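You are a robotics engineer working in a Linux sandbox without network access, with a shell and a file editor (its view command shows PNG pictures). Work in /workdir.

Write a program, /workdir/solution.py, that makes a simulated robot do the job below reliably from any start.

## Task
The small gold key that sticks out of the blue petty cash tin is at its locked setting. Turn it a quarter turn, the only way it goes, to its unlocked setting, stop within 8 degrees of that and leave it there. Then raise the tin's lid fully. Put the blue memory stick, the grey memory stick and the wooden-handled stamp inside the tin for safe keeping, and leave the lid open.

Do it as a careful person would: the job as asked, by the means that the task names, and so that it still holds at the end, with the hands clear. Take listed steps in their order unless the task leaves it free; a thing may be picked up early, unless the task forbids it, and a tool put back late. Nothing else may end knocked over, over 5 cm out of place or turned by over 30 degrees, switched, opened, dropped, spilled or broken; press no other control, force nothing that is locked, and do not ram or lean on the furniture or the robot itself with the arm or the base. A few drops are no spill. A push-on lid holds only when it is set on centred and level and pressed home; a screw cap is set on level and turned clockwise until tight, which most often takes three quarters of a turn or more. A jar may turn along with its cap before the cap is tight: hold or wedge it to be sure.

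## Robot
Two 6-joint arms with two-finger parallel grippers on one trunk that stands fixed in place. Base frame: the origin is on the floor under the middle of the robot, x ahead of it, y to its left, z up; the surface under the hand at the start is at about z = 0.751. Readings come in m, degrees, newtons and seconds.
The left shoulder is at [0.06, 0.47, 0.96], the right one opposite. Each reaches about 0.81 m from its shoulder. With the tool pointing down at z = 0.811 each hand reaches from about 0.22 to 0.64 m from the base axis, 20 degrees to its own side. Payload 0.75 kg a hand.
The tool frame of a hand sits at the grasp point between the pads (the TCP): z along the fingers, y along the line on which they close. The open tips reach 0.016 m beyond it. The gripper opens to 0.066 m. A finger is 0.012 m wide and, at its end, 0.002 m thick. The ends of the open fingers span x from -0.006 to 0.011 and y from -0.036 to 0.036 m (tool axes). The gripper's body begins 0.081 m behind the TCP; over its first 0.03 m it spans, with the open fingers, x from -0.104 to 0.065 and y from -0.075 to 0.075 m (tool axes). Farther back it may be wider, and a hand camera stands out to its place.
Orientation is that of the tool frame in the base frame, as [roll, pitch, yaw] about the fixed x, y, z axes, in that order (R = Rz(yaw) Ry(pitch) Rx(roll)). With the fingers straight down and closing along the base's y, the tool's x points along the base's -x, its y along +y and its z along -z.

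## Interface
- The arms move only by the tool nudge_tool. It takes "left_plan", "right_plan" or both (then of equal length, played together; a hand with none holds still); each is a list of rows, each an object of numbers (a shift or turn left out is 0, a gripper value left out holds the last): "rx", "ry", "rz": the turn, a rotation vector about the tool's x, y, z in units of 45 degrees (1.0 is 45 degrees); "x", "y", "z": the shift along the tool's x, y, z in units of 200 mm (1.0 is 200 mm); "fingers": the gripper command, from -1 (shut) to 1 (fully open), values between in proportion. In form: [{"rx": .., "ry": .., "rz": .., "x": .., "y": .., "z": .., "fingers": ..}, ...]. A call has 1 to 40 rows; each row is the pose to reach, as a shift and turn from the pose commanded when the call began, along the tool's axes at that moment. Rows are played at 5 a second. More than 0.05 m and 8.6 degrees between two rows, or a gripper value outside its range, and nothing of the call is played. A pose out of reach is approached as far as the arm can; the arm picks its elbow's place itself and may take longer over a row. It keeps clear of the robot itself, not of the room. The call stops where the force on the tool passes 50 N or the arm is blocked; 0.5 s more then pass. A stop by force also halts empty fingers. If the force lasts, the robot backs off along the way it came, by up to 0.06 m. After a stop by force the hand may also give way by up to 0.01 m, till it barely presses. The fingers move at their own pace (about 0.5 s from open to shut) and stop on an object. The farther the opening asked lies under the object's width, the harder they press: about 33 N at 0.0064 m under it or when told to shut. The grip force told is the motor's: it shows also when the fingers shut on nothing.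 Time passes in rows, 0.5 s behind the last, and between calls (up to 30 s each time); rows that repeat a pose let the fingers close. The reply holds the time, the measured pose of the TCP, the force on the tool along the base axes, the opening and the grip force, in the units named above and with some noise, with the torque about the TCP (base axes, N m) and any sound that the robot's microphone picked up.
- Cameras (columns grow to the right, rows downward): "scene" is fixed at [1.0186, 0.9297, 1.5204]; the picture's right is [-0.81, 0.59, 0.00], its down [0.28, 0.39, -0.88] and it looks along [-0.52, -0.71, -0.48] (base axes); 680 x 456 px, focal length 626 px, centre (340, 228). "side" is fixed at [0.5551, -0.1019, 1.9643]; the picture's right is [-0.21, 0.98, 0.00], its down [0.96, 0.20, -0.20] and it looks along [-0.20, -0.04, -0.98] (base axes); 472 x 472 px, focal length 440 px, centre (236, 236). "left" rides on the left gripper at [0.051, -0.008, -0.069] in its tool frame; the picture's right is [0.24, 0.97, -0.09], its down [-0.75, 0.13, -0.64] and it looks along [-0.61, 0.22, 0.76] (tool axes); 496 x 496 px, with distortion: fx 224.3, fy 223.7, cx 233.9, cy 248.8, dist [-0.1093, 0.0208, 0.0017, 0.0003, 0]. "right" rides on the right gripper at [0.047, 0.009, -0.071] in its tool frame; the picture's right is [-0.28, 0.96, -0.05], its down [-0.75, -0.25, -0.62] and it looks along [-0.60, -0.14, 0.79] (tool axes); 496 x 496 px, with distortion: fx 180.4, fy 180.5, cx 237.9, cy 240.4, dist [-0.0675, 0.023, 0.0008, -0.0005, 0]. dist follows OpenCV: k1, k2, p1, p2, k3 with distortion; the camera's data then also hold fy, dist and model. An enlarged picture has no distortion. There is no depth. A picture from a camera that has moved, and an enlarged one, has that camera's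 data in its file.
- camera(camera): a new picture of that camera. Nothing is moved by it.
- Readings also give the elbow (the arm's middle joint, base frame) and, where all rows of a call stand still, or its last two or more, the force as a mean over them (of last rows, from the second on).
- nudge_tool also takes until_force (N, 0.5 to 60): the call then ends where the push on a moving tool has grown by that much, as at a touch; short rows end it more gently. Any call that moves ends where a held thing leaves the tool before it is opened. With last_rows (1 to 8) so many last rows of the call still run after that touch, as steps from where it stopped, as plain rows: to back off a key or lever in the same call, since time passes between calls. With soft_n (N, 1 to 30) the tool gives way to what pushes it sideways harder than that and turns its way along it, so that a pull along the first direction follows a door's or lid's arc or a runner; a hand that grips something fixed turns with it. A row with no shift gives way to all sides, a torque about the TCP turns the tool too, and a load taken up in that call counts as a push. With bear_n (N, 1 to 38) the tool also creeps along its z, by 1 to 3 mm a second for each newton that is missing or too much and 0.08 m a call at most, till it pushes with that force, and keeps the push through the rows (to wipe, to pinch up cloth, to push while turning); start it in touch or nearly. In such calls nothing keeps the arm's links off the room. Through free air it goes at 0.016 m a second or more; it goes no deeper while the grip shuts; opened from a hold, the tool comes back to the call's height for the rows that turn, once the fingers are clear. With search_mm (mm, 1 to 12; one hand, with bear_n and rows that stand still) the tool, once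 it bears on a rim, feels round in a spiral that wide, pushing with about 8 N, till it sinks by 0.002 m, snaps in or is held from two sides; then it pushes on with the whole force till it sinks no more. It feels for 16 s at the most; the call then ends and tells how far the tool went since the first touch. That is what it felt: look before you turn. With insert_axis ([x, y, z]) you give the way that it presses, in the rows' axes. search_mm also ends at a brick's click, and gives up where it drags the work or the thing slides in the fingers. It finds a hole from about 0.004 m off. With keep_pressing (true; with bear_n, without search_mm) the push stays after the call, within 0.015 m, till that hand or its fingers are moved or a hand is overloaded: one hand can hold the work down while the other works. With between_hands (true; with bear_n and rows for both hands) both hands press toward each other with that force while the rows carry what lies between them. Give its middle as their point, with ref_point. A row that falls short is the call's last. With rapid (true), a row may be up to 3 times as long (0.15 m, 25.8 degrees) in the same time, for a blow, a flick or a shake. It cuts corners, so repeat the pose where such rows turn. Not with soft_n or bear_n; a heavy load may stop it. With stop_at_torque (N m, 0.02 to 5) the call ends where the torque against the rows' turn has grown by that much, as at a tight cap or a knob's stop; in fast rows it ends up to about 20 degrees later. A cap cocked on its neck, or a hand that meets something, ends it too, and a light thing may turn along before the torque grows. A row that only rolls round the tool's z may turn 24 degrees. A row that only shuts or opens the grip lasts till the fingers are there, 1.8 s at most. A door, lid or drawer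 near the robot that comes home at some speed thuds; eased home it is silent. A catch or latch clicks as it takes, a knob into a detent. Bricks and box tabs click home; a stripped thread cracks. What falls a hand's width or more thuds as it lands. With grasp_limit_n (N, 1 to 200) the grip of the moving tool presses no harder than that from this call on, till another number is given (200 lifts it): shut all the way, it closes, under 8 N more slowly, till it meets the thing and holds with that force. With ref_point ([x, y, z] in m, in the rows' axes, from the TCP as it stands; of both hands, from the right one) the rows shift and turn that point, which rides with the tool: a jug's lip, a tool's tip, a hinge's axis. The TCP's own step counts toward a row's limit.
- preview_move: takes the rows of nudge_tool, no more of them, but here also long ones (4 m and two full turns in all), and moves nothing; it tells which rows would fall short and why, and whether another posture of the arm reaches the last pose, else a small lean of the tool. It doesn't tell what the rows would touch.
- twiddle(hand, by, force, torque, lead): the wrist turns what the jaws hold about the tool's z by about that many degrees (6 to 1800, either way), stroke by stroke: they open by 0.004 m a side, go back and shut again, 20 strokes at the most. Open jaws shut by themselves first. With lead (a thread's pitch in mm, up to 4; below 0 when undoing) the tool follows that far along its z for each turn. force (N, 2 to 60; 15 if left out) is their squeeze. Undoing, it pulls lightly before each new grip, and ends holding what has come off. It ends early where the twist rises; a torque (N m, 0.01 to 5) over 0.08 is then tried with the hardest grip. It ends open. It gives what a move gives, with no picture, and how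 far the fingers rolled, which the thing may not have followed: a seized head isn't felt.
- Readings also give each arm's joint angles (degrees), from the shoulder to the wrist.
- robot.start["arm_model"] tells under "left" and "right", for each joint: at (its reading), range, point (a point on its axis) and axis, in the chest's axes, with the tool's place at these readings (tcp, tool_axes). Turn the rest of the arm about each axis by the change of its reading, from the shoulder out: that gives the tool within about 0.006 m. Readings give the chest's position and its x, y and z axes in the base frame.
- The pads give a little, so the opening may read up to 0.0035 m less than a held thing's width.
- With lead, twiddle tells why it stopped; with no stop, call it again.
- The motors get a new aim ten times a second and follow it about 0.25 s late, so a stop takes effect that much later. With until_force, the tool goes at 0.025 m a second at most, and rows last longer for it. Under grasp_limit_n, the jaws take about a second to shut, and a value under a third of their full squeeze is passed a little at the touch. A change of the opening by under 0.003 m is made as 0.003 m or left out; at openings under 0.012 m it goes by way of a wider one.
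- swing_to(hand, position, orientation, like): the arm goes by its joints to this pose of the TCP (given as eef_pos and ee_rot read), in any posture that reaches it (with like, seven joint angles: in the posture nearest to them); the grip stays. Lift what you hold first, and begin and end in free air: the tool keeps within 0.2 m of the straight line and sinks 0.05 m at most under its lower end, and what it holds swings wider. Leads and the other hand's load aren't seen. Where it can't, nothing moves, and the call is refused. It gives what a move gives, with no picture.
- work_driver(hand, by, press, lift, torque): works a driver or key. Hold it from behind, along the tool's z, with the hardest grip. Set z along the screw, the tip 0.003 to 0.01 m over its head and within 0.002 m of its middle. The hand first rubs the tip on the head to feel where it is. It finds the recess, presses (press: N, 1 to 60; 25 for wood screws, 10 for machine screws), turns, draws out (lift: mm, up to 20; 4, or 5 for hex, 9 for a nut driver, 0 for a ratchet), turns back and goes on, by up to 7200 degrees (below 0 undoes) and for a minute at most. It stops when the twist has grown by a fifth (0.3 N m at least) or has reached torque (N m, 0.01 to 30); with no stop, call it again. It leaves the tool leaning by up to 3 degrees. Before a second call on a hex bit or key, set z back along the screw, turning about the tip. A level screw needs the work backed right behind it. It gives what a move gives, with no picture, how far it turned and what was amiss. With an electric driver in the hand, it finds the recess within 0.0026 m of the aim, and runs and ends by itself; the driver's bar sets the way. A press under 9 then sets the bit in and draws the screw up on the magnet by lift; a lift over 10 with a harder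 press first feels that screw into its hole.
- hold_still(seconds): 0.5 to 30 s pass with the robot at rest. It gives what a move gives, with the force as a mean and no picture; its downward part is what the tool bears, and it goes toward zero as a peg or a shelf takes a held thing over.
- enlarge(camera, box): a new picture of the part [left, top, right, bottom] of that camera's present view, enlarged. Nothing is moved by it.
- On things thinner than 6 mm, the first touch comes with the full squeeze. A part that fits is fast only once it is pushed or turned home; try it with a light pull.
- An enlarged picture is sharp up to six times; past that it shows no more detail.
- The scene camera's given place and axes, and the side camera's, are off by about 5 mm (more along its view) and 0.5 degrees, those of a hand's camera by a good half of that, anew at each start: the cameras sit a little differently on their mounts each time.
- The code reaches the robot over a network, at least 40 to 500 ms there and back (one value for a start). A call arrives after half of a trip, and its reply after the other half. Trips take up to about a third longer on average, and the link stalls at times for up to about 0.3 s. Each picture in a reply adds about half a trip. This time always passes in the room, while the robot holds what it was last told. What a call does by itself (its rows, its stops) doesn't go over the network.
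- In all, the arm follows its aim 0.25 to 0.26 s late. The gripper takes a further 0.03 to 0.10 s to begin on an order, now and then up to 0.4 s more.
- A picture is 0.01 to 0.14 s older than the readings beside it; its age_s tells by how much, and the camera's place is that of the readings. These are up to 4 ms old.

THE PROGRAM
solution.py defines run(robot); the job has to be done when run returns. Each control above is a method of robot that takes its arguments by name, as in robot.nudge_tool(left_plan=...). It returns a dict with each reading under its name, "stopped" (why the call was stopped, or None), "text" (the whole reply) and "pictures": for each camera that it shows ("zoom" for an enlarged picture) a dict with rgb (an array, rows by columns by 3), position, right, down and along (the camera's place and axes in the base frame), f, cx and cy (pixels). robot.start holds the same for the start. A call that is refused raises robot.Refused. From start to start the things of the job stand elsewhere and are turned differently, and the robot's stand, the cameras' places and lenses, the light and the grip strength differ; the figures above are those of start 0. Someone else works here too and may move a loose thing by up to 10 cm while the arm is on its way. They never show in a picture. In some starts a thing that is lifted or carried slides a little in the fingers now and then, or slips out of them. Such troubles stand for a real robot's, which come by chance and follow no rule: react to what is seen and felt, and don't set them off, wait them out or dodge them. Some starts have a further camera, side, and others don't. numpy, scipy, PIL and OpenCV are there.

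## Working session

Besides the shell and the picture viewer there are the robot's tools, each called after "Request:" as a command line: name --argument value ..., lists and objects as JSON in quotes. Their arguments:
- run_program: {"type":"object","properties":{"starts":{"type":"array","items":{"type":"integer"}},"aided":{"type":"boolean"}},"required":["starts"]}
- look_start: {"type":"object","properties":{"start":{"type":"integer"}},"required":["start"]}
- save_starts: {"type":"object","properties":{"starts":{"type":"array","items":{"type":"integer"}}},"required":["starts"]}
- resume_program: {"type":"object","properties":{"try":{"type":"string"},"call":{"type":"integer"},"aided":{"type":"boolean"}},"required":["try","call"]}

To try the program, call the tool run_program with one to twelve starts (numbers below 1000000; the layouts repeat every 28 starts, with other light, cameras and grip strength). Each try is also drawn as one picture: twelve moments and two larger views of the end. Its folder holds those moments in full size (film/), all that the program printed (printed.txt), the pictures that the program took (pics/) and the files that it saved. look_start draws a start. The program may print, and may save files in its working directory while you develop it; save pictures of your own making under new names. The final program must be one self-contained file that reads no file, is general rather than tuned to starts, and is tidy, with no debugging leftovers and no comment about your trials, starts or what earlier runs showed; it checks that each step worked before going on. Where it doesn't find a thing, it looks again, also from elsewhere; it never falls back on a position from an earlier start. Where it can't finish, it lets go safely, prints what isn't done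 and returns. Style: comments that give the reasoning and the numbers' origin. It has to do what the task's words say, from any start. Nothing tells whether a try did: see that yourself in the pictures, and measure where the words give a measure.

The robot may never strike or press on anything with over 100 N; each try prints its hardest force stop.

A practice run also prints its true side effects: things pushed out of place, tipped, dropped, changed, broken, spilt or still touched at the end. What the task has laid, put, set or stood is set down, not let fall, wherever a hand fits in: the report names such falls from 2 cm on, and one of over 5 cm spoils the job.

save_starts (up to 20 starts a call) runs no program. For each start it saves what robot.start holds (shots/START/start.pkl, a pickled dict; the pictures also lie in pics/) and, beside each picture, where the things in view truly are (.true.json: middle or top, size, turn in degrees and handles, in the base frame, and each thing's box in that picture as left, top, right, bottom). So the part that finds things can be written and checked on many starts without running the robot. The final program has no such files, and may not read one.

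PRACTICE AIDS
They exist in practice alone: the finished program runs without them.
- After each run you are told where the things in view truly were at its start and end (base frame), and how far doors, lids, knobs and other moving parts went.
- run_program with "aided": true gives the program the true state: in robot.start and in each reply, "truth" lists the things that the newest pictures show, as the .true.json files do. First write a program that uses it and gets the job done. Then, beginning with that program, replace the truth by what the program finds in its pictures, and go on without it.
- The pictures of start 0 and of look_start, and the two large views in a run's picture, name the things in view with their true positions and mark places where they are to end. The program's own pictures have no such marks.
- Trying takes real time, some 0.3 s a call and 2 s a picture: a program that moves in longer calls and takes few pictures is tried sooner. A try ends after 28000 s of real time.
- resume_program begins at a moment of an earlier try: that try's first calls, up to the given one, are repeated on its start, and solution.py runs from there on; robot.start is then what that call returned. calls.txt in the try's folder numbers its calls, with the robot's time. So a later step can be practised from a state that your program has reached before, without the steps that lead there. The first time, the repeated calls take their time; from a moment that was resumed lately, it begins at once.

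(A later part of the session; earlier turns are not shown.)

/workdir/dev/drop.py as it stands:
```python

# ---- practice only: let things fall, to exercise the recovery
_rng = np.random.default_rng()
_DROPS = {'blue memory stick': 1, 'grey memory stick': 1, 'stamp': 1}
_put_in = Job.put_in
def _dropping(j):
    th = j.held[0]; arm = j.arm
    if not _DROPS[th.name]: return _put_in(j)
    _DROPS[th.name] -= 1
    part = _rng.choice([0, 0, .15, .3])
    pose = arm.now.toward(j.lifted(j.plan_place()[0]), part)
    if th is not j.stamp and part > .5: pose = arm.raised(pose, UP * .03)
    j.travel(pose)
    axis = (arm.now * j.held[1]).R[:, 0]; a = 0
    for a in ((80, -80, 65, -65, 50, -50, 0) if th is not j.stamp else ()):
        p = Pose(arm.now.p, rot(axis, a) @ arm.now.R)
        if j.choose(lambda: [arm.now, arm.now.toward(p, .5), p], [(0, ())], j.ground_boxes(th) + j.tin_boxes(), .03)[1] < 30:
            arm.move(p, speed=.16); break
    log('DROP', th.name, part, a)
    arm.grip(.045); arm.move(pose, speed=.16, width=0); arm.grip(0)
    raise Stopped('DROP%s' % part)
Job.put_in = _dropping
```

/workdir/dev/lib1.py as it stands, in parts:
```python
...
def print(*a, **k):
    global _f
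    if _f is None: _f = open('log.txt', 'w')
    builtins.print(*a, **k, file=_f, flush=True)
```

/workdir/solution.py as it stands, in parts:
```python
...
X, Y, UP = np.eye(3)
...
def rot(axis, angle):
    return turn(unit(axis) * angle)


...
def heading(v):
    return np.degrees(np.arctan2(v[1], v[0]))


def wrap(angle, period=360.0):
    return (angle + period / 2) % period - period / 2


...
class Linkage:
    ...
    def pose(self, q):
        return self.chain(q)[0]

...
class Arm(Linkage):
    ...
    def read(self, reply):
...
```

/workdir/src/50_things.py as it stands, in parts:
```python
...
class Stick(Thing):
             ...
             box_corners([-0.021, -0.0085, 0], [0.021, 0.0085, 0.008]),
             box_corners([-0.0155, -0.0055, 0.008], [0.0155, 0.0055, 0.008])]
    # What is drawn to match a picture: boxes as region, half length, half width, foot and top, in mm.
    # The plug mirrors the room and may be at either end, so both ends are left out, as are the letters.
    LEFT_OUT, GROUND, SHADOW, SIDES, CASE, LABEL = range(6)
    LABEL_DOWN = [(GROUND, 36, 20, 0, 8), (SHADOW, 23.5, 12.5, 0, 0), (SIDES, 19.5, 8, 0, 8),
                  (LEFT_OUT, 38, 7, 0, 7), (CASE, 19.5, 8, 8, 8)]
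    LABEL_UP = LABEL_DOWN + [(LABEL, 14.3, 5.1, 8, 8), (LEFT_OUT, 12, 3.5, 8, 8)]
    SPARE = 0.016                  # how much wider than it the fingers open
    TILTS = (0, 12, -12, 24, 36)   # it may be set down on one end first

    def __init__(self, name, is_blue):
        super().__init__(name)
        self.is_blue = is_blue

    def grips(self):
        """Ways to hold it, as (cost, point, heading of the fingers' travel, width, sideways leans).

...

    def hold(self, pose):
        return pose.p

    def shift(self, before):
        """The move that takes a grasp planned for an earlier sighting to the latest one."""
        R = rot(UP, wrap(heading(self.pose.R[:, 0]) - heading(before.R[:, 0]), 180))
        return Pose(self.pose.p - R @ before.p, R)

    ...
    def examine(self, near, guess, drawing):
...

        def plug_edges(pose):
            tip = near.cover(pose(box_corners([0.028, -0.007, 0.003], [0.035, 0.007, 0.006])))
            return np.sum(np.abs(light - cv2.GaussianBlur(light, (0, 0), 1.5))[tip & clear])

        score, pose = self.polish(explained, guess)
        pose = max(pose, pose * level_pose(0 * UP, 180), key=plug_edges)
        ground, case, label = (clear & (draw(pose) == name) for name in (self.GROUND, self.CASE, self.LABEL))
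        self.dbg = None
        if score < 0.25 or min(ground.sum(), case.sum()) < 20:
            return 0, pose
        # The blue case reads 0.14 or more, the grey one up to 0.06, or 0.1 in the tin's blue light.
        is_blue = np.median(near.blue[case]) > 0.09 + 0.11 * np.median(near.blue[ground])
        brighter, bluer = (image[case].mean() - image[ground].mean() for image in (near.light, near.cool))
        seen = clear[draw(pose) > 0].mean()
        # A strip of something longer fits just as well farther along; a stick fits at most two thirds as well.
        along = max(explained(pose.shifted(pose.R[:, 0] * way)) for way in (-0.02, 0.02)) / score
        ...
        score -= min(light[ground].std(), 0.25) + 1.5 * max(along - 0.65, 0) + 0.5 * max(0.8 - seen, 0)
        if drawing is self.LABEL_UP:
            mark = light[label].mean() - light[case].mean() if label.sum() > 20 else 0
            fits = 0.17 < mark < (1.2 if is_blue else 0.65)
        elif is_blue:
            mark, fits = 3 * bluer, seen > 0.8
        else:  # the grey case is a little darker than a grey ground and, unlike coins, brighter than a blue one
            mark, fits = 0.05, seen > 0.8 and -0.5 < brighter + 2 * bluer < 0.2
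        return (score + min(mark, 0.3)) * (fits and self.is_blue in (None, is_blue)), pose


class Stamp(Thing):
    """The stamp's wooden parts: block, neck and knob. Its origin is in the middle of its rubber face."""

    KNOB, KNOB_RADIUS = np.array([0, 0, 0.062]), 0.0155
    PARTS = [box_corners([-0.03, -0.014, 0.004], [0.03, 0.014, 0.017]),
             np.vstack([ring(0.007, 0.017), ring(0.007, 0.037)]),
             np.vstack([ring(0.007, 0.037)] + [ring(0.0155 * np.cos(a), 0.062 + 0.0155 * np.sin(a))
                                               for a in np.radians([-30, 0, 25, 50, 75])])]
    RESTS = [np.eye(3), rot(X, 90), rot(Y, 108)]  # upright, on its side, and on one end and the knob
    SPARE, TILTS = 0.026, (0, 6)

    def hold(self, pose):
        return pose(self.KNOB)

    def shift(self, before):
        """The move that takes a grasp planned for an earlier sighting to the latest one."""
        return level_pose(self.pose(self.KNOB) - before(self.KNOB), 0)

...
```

```bash
cd /workdir && sed -n 391,760p src/60_job.py
```

```text
        return partial(self.lip_pose, self.choose(path, priced(ways, [2, 12, 20]), self.ground_boxes(), 0)[0][1:])

    def hook_lid(self, hand):
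        """Lift the shut lid by its lip till it is nearly upright, following its arc: the tin slides at 2 N."""
        arm = self.arm
        arm.move(hand(-1.8, 0.035), width=0)
        self.check_tin()
        arm.move(hand(-1.8), speed=0.04)
        arm.settle(hand(-1.8))
        # A lid that sticks would lift the tin with it. Spread between the lip and the
        # lock 15 mm below it, the fingers prise it off by 5 degrees.
        arm.move(hand(0), hand(2))
        arm.move(hand(3), hand(4), hand(5.5), width=0.03)
        arm.move(hand(10), width=0)
        if self.measure(Belief.LID_ANGLE, [8]) < 3:
            arm.move(hand(-1.8), speed=0.03)
            raise Failure("the lid doesn't rise")
        arm.move(*map(hand, np.linspace(13, HOOKED, 18)))
        arm.grip(0.026)  # the lid's edge sinks in between the fingers

    def ease_lid(self, hand, angle):
        """Pinch the lid's front wall, so lightly that no twist is forced on the tin, and lead it to its stop."""
        arm = self.arm
        arm.move(hand(angle), speed=0.07)
        if arm.now.gap(hand(angle))[0] < 0.008:  # a snagged hand bears the tin and sags twice as far
            arm.grip(0, force=6)
        if not 0.006 < arm.width < 0.02:  # lip and wall are 10 mm thick
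            if angle == FORKED:
                arm.move(*map(hand, range(HOOKED, 15, -5)))
            raise Failure("the fingers didn't get hold of the lid")
        arc = map(hand, np.linspace(angle, LID_OPEN + LEAD, 16)[1:])
        arm.move(*itertools.takewhile(lambda pose: arm.room(arm.solve([pose])) > -2, arc))
        arm.grip(0.034)
        arm.move(arm.raised(arm.now, -0.07 * arm.now.R[:, 2]), speed=0.07)

    @property
    def opened(self):
        return self.belief.x[Belief.LID_ANGLE] > LID_OPEN - 4

    def raise_lid(self):
        """Past 77 degrees the lid would fall open by itself, and its knock can tip the tin over."""
        for _ in range(4):
            if self.opened:
                return
            hand, angle = self.plan_lid(), self.belief.x[Belief.LID_ANGLE]
            if angle > 70:
                self.travel(hand(angle, 0.04), 0.026)
                self.ease_lid(hand, angle + LEAD)
            else:
                self.hook_lid(hand)
                self.ease_lid(hand, FORKED)
            self.survey()
        raise Failure("the lid doesn't stay open")

    # ------------------------------------------------------------ the loose things

    def in_tin(self, places):
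        return np.all(np.abs(self.belief.tin.local(places)[..., :2]) < [HALF_LENGTH, HALF_DEPTH], -1)

    def sightings(self, thing, view, centre, radius):
        """Where a view may show a thing, within a radius of a point: poses with their scores."""
        tin, eye = self.belief.tin, view.pose.p

        def on_reams(places):
            return np.all(np.abs(self.reams.local(places)[..., :2]) < REAMS[:2], -1)

        def near_enough(places):
            return np.linalg.norm(places - self.arm.shoulder, axis=-1) < self.arm.lengths.sum() + 0.02

        def possible(on_level, places):
            """Free and in sight; without its label, a stick can't be told from lower than 35 degrees."""
            clear = (eye - places)[..., 2] > 0.57 * thing.tumbled * np.linalg.norm(eye - places, axis=-1)
            for box, low, high in self.tin_boxes() + [(self.reams, -REAMS, REAMS * [1, 1, 0])]:
                clear &= ~crosses(box.local(eye), box.local(places + 0.008 * UP), low, high)
            for other in self.things:
                if other.stowed:
                    clear &= np.linalg.norm((places - other.pose.p)[..., :2], axis=-1) > 0.015
            return clear & on_level(places)

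        levels = [(self.desk, near_enough)]
        if thing.handled:  # the tin's floor is near enough to the top of the reams to stand for both
            levels += [(tin.p[2] + FLOOR, on_reams if thing.tumbled else self.in_tin)]
        return [sighting for height, on_level in levels
                for sighting in thing.sightings(view, np.r_[centre[:2], height], radius, partial(possible, on_level))]

    def spot(self, thing, view, centre, radius):
        """Tells whether a view shows a thing. Less is needed to believe that it still is where it was."""
        return thing.accept([(score + 0.12 * (thing.pose is not None and pose.gap(thing.pose)[0] < 0.015), pose)
                             for score, pose in self.sightings(thing, view, centre, radius)])

    def glance(self, thing, radius):
        """Look from where the hand is at where a thing should be."""
        view = self.picture("hand", thing.middle(), radius)
        if thing is not self.stamp and not self.stamp.handled:  # it is tall enough to be in the way
            self.spot(self.stamp, view, thing.middle(), 0.2)
        return self.spot(thing, view, thing.middle(), radius + 0.03)

    def look_at(self, point):
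        """Take a view from high over a point, which then shows just above the fingers."""
        def path(pitch, yaw):
            R = rot(UP, heading(point - self.arm.shoulder) + yaw) @ rot(Y, -pitch) @ frame(-UP, -X)
            return [self.lifted(Pose(point - R @ [-0.07, 0, 0.21], R))]
        ways = itertools.product(range(0, 51, 5), range(-60, 61, 20))
        way, _ = self.choose(path, priced(ways, [15, 40]), self.tin_boxes(), OPEN)
        self.travel(*path(*way), OPEN)
        view = self.picture()
        self.track(view)
        return view

    def views_about(self, thing):
        """Views in and all about the tin, each with its centre, beginning where a thing last was."""
        tin = self.belief.tin
        about = [(-0.03, 0.2), (0.15, 0.2), (-0.2, 0.25), (-0.22, 0.05), (0, 0.35), (0.22, 0.1)]
        points = [tin([u, n, -REAMS[2]]) for u, n in about] + [tin.p] * thing.handled
        if thing.pose:
            points += [np.r_[thing.pose.p[:2], self.desk]] * (not self.in_tin(thing.pose.p))
            points.sort(key=lambda point: np.linalg.norm((point - thing.pose.p)[:2]))
        for point in points:
            yield self.look_at(point), point
        for name, side in itertools.product(self.fixed, (-1, 1)):
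            point = tin([0.15 * side, 0.15, -REAMS[2]])
            yield self.picture(name, point, 0.22), point

    def search(self, thing):
        """Look for a thing till a sighting is beyond doubt. One that has led nowhere before counts less."""
        sightings = []
        for view, centre in self.views_about(thing):
            sightings += [(score - 0.1 * sum(pose.gap(lead)[0] < 0.025 for lead in thing.leads), pose)
                          for score, pose in self.sightings(thing, view, centre, 0.22)]
            if thing.accept(sightings, least=0.7):
                break
        if thing.accept(sightings):
            thing.leads.append(thing.pose)
        elif thing.tumbled:
            raise Hopeless("it wasn't found")
        else:
            thing.tumbled = True
            self.search(thing)

    def grasp_pose(self, thing, point, way, width, pitch, lean):
        """The pads on a point, but no deeper than what the thing rests on lets the fingertips go."""
        R = rot(UP, way - 90) @ rot(X, lean) @ rot(Y, -pitch) @ frame(-UP, -X)
        pose = Pose(point - R @ [PAD_X, 0, -0.002], R)
        tips = pose(np.vstack([finger_corners(width, side, 0) for side in (-1, 1)]))
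        return pose.shifted(R[:, 2] / R[2, 2] * max(thing.level - tips[:, 2].min(), 0))

    def plan_grasp(self, thing):
        """The poses of a grasp, from the grasp itself upward, the fingers' opening, and the cost.

        The hand has to lean out by about 25 degrees to reach into the tin, so it grasps like that.
        """
        tin = self.belief.tin
        beyond = tin.local(thing.pose.p) * [1, 1, 0]
        beyond -= np.clip(beyond, [-HALF_LENGTH, -HALF_DEPTH, 0], [HALF_LENGTH, HALF_DEPTH, 0])
        away, now = tin.R @ beyond / max(np.linalg.norm(beyond), 0.001), heading(self.arm.now.R[:, 1])

        def path(drift, *grasp):
            pose = self.grasp_pose(thing, *grasp)
            poses = [pose] + [self.arm.raised(pose, (UP + drift * away) * height) for height in (0.035, 0.07, 0.1)]
            return poses + [self.lifted(poses[-1])]

        best = None, np.inf, OPEN
        for width in sorted({grip[3] for grip in thing.grips()}):
            opening = min(width + thing.SPARE, OPEN)
            options = [(cost + ((pitch - 25) / 15) ** 2 + (lean / 8) ** 2 + 3 * drift + (wrap(way - now) / 120) ** 2,
                        (drift, point, way, opening, pitch, lean))
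                       for cost, point, way, size, leans in thing.grips() if size == width
                       for pitch in range(-20, 46, 5) for lean in leans for drift in (0, 0.3)]
            if best[1] > min(cost for cost, _ in options):
                grasp, cost = self.choose(path, options, self.ground_boxes(thing) + self.tin_boxes(), opening)
                if cost < best[1]:
                    best = path(*grasp), cost, opening
        return best

    def touch_down(self, pose):
        """Lower the hand in small steps to about a pose, till it stops following. Tells whether it did.

        Friction alone holds it back by up to 3 mm. The arm is so soft that 3 mm more is a few newtons.
        """
        slack = 0.003
        for above in np.arange(0.005, -0.016, -0.003):
            self.arm.move(pose.shifted(UP * above), speed=0.04)
            lag = self.arm.now.p[2] - pose.p[2] - above
            if lag > max(slack, 0) + 0.003:
                return True
            slack = min(slack, lag)
        return False

    def pick_up(self, thing):
        """Close in on a thing, looking again at each stage, since it may be moved meanwhile."""
        arm = self.arm
        for _ in range(4):
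            poses, cost, opening = self.plan_grasp(thing)
            if cost > 1.5 * TOUCH:
                raise Failure("the hand can't get at it")
            if np.all(np.less(arm.now.gap(poses[3]), [0.045, 30])):
                break
            self.travel(poses[3], OPEN)
            if not self.glance(thing, 0.13):
                self.search(thing)
        arm.move(*poses[3:0:-1], width=opening, speed=0.12 if cost < TOUCH / 2 else 0.05)
        before = thing.pose
        if not self.glance(thing, 0.07) or np.linalg.norm(thing.hold(before) - thing.hold(thing.pose)) > 0.015:
            arm.move(*poses[2:4])
            raise Failure("it has moved")
        correction = thing.shift(before)
        grasp, over = correction * poses[0], correction * poses[0].toward(poses[1], 0.45)
        arm.move(over, speed=0.06)
        arm.settle(over, 0.002)
        felt = 0
        if grasp([PAD_X, 0, TIP])[2] > thing.level + 0.012:
            arm.move(grasp, speed=0.04)
        elif self.touch_down(grasp):
            felt = arm.now.p[2] - grasp.p[2]
            arm.play([arm.q])  # stop pressing: fingertips that scrape along would jam
        arm.grip(0)
        if arm.width < 0.004:
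            arm.grip(opening)
            arm.move(*poses[1:4])
            raise Failure("the fingers missed it")
        if abs(thing.level - self.desk) < 0.01:
            self.desk_error = np.clip(self.desk_error + felt, -0.005, 0.005)
        thing.pose = thing.pose.shifted(UP * felt)
        self.held = thing, arm.now.inverse() * thing.pose, arm.now
        thing.handled, thing.dropped = True, False
        arm.move(*poses[1:], speed=0.1)

    def plan_place(self):
        """The pose in which the held thing rests on the tin's floor, clear of the walls and the others.

        The stamp has to be set down upright, so the end of the tin that is nearest is kept for it.
        """
        thing, in_hand, grasp = self.held
        tin, load = self.belief.tin, in_hand(thing.corners)
        near = np.sign(tin.local(self.arm.shoulder)[0])
        others = [other.pose(other.corners) for other in self.things if other.stowed]
        if thing is not self.stamp:
            others += [tin(ring(radius, 0) + [0.07 * near, 0, 0]) for radius in (0.015, 0.032)]
        others, wanted = np.vstack(others + [tin.p + 1])[:, :2], 0.02 if thing is self.stamp else 0.012
        home = heading(self.arm.shoulder - tin.p) - heading(grasp.R @ [1, 0, -1])
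        options = []
        for yaw, tilt in itertools.product((0, 20, -20, 40, -40, 65, -65, 90, -90, 135, -135, 180), thing.TILTS):
            R = rot(UP, home + yaw) @ grasp.R @ rot(Y, tilt)
            foot = np.r_[(R @ thing.middle(in_hand))[:2], (load @ R[2]).min()]
            for u, n in itertools.product(np.arange(-0.075, 0.08, 0.015), np.arange(-0.03, 0.04, 0.015)):
                pose = Pose(tin([u, n, FLOOR]) - foot, R)
                lack = max(wanted - cdist(pose(load)[:, :2], others).min(), 0)
                cost = (yaw / 40) ** 2 + (tilt / 12) ** 2 + (n / 0.03) ** 2 + (lack / 0.002) ** 2
                options.append((cost + 8 * (0.075 - near * u), [pose]))
        boxes = self.tin_boxes() + (self.stamp.boxes() if self.stamp.stowed else [])
        (pose,), cost = self.choose(lambda pose: [pose, self.lifted(pose)], options, boxes,
                                    min(self.arm.width + 0.014, OPEN), load=load)
        return pose, cost

    def set_down(self, pose):
        """Lower the held thing to a pose until it rests, and let go of it."""
        arm, (thing, in_hand, _) = self.arm, self.held
        arm.move(arm.raised(pose, UP * 0.02), speed=0.08)
        self.touch_down(pose.shifted(UP * 0.002))
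        thing.pose, self.held = arm.now * in_hand, None
        arm.grip(min(arm.width + 0.014, OPEN))
        arm.move(arm.raised(pose, UP * 0.03), arm.raised(pose, UP * 0.085), speed=0.08)

    def put_in(self):
        tin = self.belief.tin
        pose, cost = self.plan_place()
        if cost > 2 * TOUCH:
            raise Failure("there is no place for it in the tin")
        self.travel(self.lifted(pose))
        if self.arm.width < 0.004:
            raise Stopped("it has slipped out")
        self.belief.loosen(Belief.TIN, [0.002, 0.002, 0, 1])
        self.track(self.picture())
        self.set_down(self.belief.tin * tin.inverse() * pose)

    def let_go(self):
        """Free the hand: what it still holds goes back to where it was taken from."""
        arm = self.arm
        if self.held and arm.width > 0.004:
            self.travel(arm.raised(self.held[2], UP * 0.03))
            self.set_down(self.held[2])
        elif self.held:
            thing, self.held = self.held[0], None
            thing.pose, thing.dropped, thing.tumbled = arm.now, True, True
        if arm.width < 0.025:
            arm.grip(0.03)

    def put_away(self, thing):
        """Take a thing up and set it down in the tin, afresh after each mishap, till it is seen there."""
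        seen = thing.pose is not None
        for _ in range(6):
            try:
                self.let_go()
                if not seen:
                    self.search(thing)
                thing.stowed = self.in_tin(thing.middle())
                if thing.stowed:
                    if thing.dropped:
                        raise Hopeless("it slipped from the fingers and fell into the tin")
                    return
                self.pick_up(thing)
                self.put_in()
                self.arm.grip(OPEN)
                seen = self.glance(thing, 0.07)
            except Hopeless:
                raise
            except Failure:
                seen = False
        raise Failure("it couldn't be put in")

    # ------------------------------------------------------------ the whole

    def back_off(self):
        """Let go and draw the hand clear of what it was working on, as far as that can be done."""
        if self.arm:
            with suppress(Failure):
                self.let_go()
            with suppress(Failure):
                self.arm.move(self.arm.raised(self.arm.now, -0.04 * self.arm.now.R[:, 2]), speed=0.06)

    def open_tin(self):
        """Turn the key and raise the lid, or see that both still are as they should be."""
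        for tries_left in (3, 2, 1, 0):
            try:
                self.survey()
                self.turn_key()
                self.raise_lid()
                return
            except Failure as failure:
                if isinstance(failure, Hopeless) or not tries_left:
                    raise
                self.back_off()

    def work(self):
        self.open_tin()
        for thing in self.things:
            try:
                self.put_away(thing)
            except Failure as failure:
                print(f"Leaving the {thing.name}: {failure}.")
                self.back_off()
        self.open_tin()

    def stand_clear(self):
        if self.arm and self.belief.tin.p.any():
            self.look_from(*OVERVIEW)

    def undone(self):
        steps = {"turning the key": self.unlocked, "raising the lid": self.opened}
        for thing in self.things:
            steps[f"setting the {thing.name} down in the tin"] = thing.stowed and not thing.dropped
        return [step for step, done in steps.items() if not done]


def run(robot):
    job = Job(robot)
    with suppress(Failure, robot.Refused):
        try:
            job.work()
        except (Failure, robot.Refused) as failure:
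            print(f"Giving up: {failure}.")
            job.back_off()
        job.stand_clear()
    for step in job.undone():
        print(f"Not done: {step}.")
```

```bash
cd /workdir && cp -r src dev/src_bak8 && python - <<'EOF'
import re
p='src/50_things.py'
s=open(p).read()
s=''.join(l for l in s.splitlines(True) if 'self.dbg' not in l)
s=s.replace("(fits and self.is_blue in (None, is_blue))","(fits and is_blue == self.is_blue)")
a='''    def hold(self, pose):
        return pose.p

    def shift(self, before):
        """The move that takes a grasp planned for an earlier sighting to the latest one."""
        R = rot(UP, wrap(heading(self.pose.R[:, 0]) - heading(before.R[:, 0]), 180))
'''
b='''    def shift(self, before):
        """The move that takes a grasp planned for an earlier sighting to the latest one."""
        R = rot(UP, wrap(heading(self.pose.R[:, 0]) - heading(before.R[:, 0]), 180))
'''
assert a in s; s=s.replace(a,b)
a='''    def hold(self, pose):
        return pose(self.KNOB)

    def shift(self, before):
        """The move that takes a grasp planned for an earlier sighting to the latest one."""
        return level_pose'''
b='''    def shift(self, before):
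        """The knob is round, so a grasp planned for an earlier sighting needn't turn with it."""
        return level_pose'''
assert a in s; s=s.replace(a,b)
a='''    SPARE = 0.016                  # how much wider than it the fingers open
'''
b='''    HOLD = np.zeros(3)             # about where it is held
    SPARE = 0.016                  # how much wider than it the fingers open
'''
assert a in s; s=s.replace(a,b)
a='''    SPARE, TILTS = 0.026, (0, 6)'''
b='''    HOLD, SPARE, TILTS = KNOB, 0.026, (0, 6)'''
assert a in s; s=s.replace(a,b)
open(p,'w').write(s)
p='src/60_job.py'
s=open(p).read()
a="np.linalg.norm(thing.hold(before) - thing.hold(thing.pose)) > 0.015"
b="np.linalg.norm(before(thing.HOLD) - thing.pose(thing.HOLD)) > 0.015"
assert a in s; s=s.replace(a,b)
open(p,'w').write(s)
EOF
grep -n "\.hold(" src/*.py dev/hooks.py dev/drop.py; cat src/*.py > solution.py; awk 'length>120 {print FILENAME": "FNR": "length}' solution.py; python -m pyflakes solution.py 2>&1 | head; python - <<'EOF'
import ast,re,collections
s=open('/workdir/solution.py').read()
t=ast.parse(s)
names=set()
for n in ast.walk(t):
    if isinstance(n,(ast.FunctionDef,ast.ClassDef)): names.add(n.name)
    elif isinstance(n,ast.Name) and isinstance(n.ctx,ast.Store): names.add(n.id)
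    elif isinstance(n,ast.Attribute) and isinstance(n.ctx,ast.Store): names.add(n.attr)
    elif isinstance(n,ast.alias): names.add((n.asname or n.name))
for k in sorted(names):
    if len(re.findall(r'\b'+re.escape(k)+r'\b',s))<2: print('unused',k)
EOF
grep -n -i "start [0-9]\|trial\|earlier run\|debug\|truth\|open(" solution.py; wc solution.py; cat dev/hooks.py | head -80
```

```text
python3.13: No module named pyflakes
unused __call__
unused __mul__
 1684 10199 83093 solution.py


# ---- development hooks
import pickle as _pk, traceback as _tb, sys as _sys
np.set_printoptions(precision=4, suppress=True, linewidth=250)
_S = dict(n=0, truth={}, t=0, calls=0, log=None)
def log(*a):
    if _S['log'] is None: _S['log'] = open('log.txt', 'w')
    _S['log'].write(' '.join(' '.join(map(str, a)).split()) + '\n'); _S['log'].flush()
def _who(k=2):
    f = _sys._getframe(k); o = []
    while f and len(o) < 3:
        if f.f_code.co_name not in ('w', 'go', 'move', 'play', 'send', 'sweep', 'sweep_to', 'run', '<genexpr>', '<lambda>') and f.f_code.co_filename == log.__code__.co_filename: o.append(f.f_code.co_name)
        f = f.f_back
    return '<'.join(o[:2])
class _Robot:
    def __init__(s, r): s._r = r; s.start = r.start; s.Refused = r.Refused; s._t(r.start)
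    def _t(s, r):
        for t in r.get('truth') or []: _S['truth'][t['name']] = t
        _S['t'] = r.get('t', _S['t']); _S['last'] = r
    def __getattr__(s, k):
        def call(**kw):
            try: r = getattr(s._r, k)(**kw)
            except s.Refused as e: log('REFUSED', k, e); raise
            _S['calls'] += 1; s._t(r)
            x = [l for l in r['text'].split('\n') if l.startswith('heard')]
            if x or r['stopped']: log('!!', k, r['stopped'], x)
            return r
        return call
def _wrap(cls, name, after):
    f = getattr(cls, name)
    def w(self, *a, **k):
        r = f(self, *a, **k); after(self, r, *a, **k); return r
    setattr(cls, name, w)
def _play(s, r, path, *a, **k):
    g = s.pose(path[-1]); n = s.now
    log(f"c{_S['calls']} t{_S['t']:.0f} play {_who()} n={len(path)} p={n.p.round(3)} err={((n.p-g.p)*1000).round(1)} {n.gap(g)[1]:.1f}d q={s.q.round(0)} F={np.array(_S['last'][s.side+'_wrist_force']).round(0)} w={s.width} gf={_S['last'].get(s.side+'_finger_force')} tw={s.twist:.2f}")
    _S.setdefault('moves', []).append(dict(path=np.array(path), q=s.q, F=np.array(_S['last'][s.side+'_wrist_force']), who=_who(), ok=r))
_wrap(Arm, 'play', _play)
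_wrap(Arm, 'grip', lambda s, r, *a, **k: log(f"c{_S['calls']} grip {a} w={s.width} gf={_S['last'].get(s.side+'_finger_force')} p={s.now.p} F={np.array(_S['last'][s.side+'_wrist_force']).round(0)}"))
def _pic(j, v, kind="hand", *a, **k):
    _S['n'] += 1; v.n = _S['n']; arm = j.arm
    pic = dict(_S['last']['pictures']['zoom'])
    d = dict(pic=pic, cam=arm.side if kind == 'hand' else kind, truth=dict(_S['truth']), now=_S['last'].get('truth'), x=j.belief.x.copy(), cov=j.belief.cov.copy(), who=_who())
    if arm: d.update(p=arm.reading.p, R=arm.reading.R, q=arm.read_q, w=arm.width)
    _pk.dump(d, open('v%02d.pkl' % v.n, 'wb')); log(f"c{_S['calls']} PIC v{v.n:02d} {kind} {_who()}")
_wrap(Job, 'picture', _pic)
def _truth():
    T = _S['truth']
    if 'petty cash tin' not in T: return ''
    t = T['petty cash tin']; g = lambda n: T.get(n, {}).get('now')
    return f"TRUE {t['centre'][:2]} {t['foot_top_z'][0]} {wrap(t['yaw']+180)} tilt{t['tilt']} lid {g('petty cash tin lid')} lock {g('petty cash tin lock')}" + _keyout()
def _keyout():
    T = _S['truth']
    try: return " k%.0f" % (1000 * np.linalg.norm(np.subtract(T['petty cash key']['centre'], T['petty cash tin lock']['pivot'])) - 21)
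    except KeyError: return ""
def _match(b, r, v, fe, reach):
    f, q = r; o = ''
    if v.kind == 'hand':
        t0 = b.tin.inverse() * b.set_camera(v).tool; t1 = f.tin.inverse() * f.set_camera(v).tool
        o = f"tip {(t1([PAD_X,0,TIP])*1000).round(1)} innov {((t1.p-t0.p)*1000).round(1)} dq {f.x[:6].round(1)}"
    log(f"   match {fe.__name__[:3]} r{reach:.0f} q={q:.2f} tin {f.x[6:9].round(3)} {f.x[9]:.1f} s{f.x[10]:.3f} lid {f.x[11]:.1f} key {f.x[12]:.1f} {o} {_truth()}")
_wrap(Belief, 'match', _match)
_wrap(Job, 'choose', lambda j, r, *a, **k: 3 < r[1] < 150 and 'grasp' not in _who() and 'place' not in _who() and log('   choose', _who(), r[0], round(r[1], 1)))
_TN = {'blue memory stick': 'backup memory stick', 'grey memory stick': 'archive memory stick', 'stamp': 'paid stamp'}
def _tt(th):
    t = _S['truth'].get(_TN[th.name])
    return f"TRUE {np.round(t['centre'],3)} z0 {t['foot_top_z'][0]} yaw {t['yaw']} tilt {t['tilt']}" if t else ''
def _spot(th, r, *a, **k):
    log(f"   spot {th.name[:5]} {r}", f"{th.middle().round(3)} z0 {th.level:.3f} yaw {heading(th.pose.R[:,0]):.0f} up {th.pose.R[2,2]:.1f}" if r else '', 'sc', _S.get('sc'), _tt(th)); _S['sc'] = []
_wrap(Thing, 'accept', _spot)
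def _sight(cls):
    f = cls.sightings
    def w(self, *a, **k):
        r = list(f(self, *a, **k)); _S.setdefault('sc', []).extend(round(float(x[0]), 2) for x in r if x[0] > .35); return r
    cls.sightings = w
_sight(Stick); _sight(Stamp)
def _ori(p): return f"z{p.R[:,2].round(2)} y{p.R[:,1].round(2)}"
_wrap(Job, 'plan_grasp', lambda j, r, th: log(f"   grasp {th.name[:5]} cost {r[1]:.1f} open {r[2]:.3f} {r[0][0].p.round(3)} {_ori(r[0][0])}"))
_wrap(Job, 'plan_place', lambda j, r: log(f"   place cost {r[1]:.1f} {j.belief.tin.local(r[0].p).round(3)} {_ori(r[0])}"))
```

```bash
cd /workdir && cat src/*.py | cmp - solution.py && echo same && python -c "import solution; print('ok')" && tail -15 solution.py && ls runs | tail -3
```

```text
same
ok
            steps[f"setting the {thing.name} down in the tin"] = thing.stowed and not thing.dropped
        return [step for step, done in steps.items() if not done]


def run(robot):
    job = Job(robot)
    with suppress(Failure, robot.Refused):
        try:
            job.work()
        except (Failure, robot.Refused) as failure:
            print(f"Giving up: {failure}.")
            job.back_off()
        job.stand_clear()
    for step in job.undone():
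        print(f"Not done: {step}.")
053_start128
053_start129
053_start130
```

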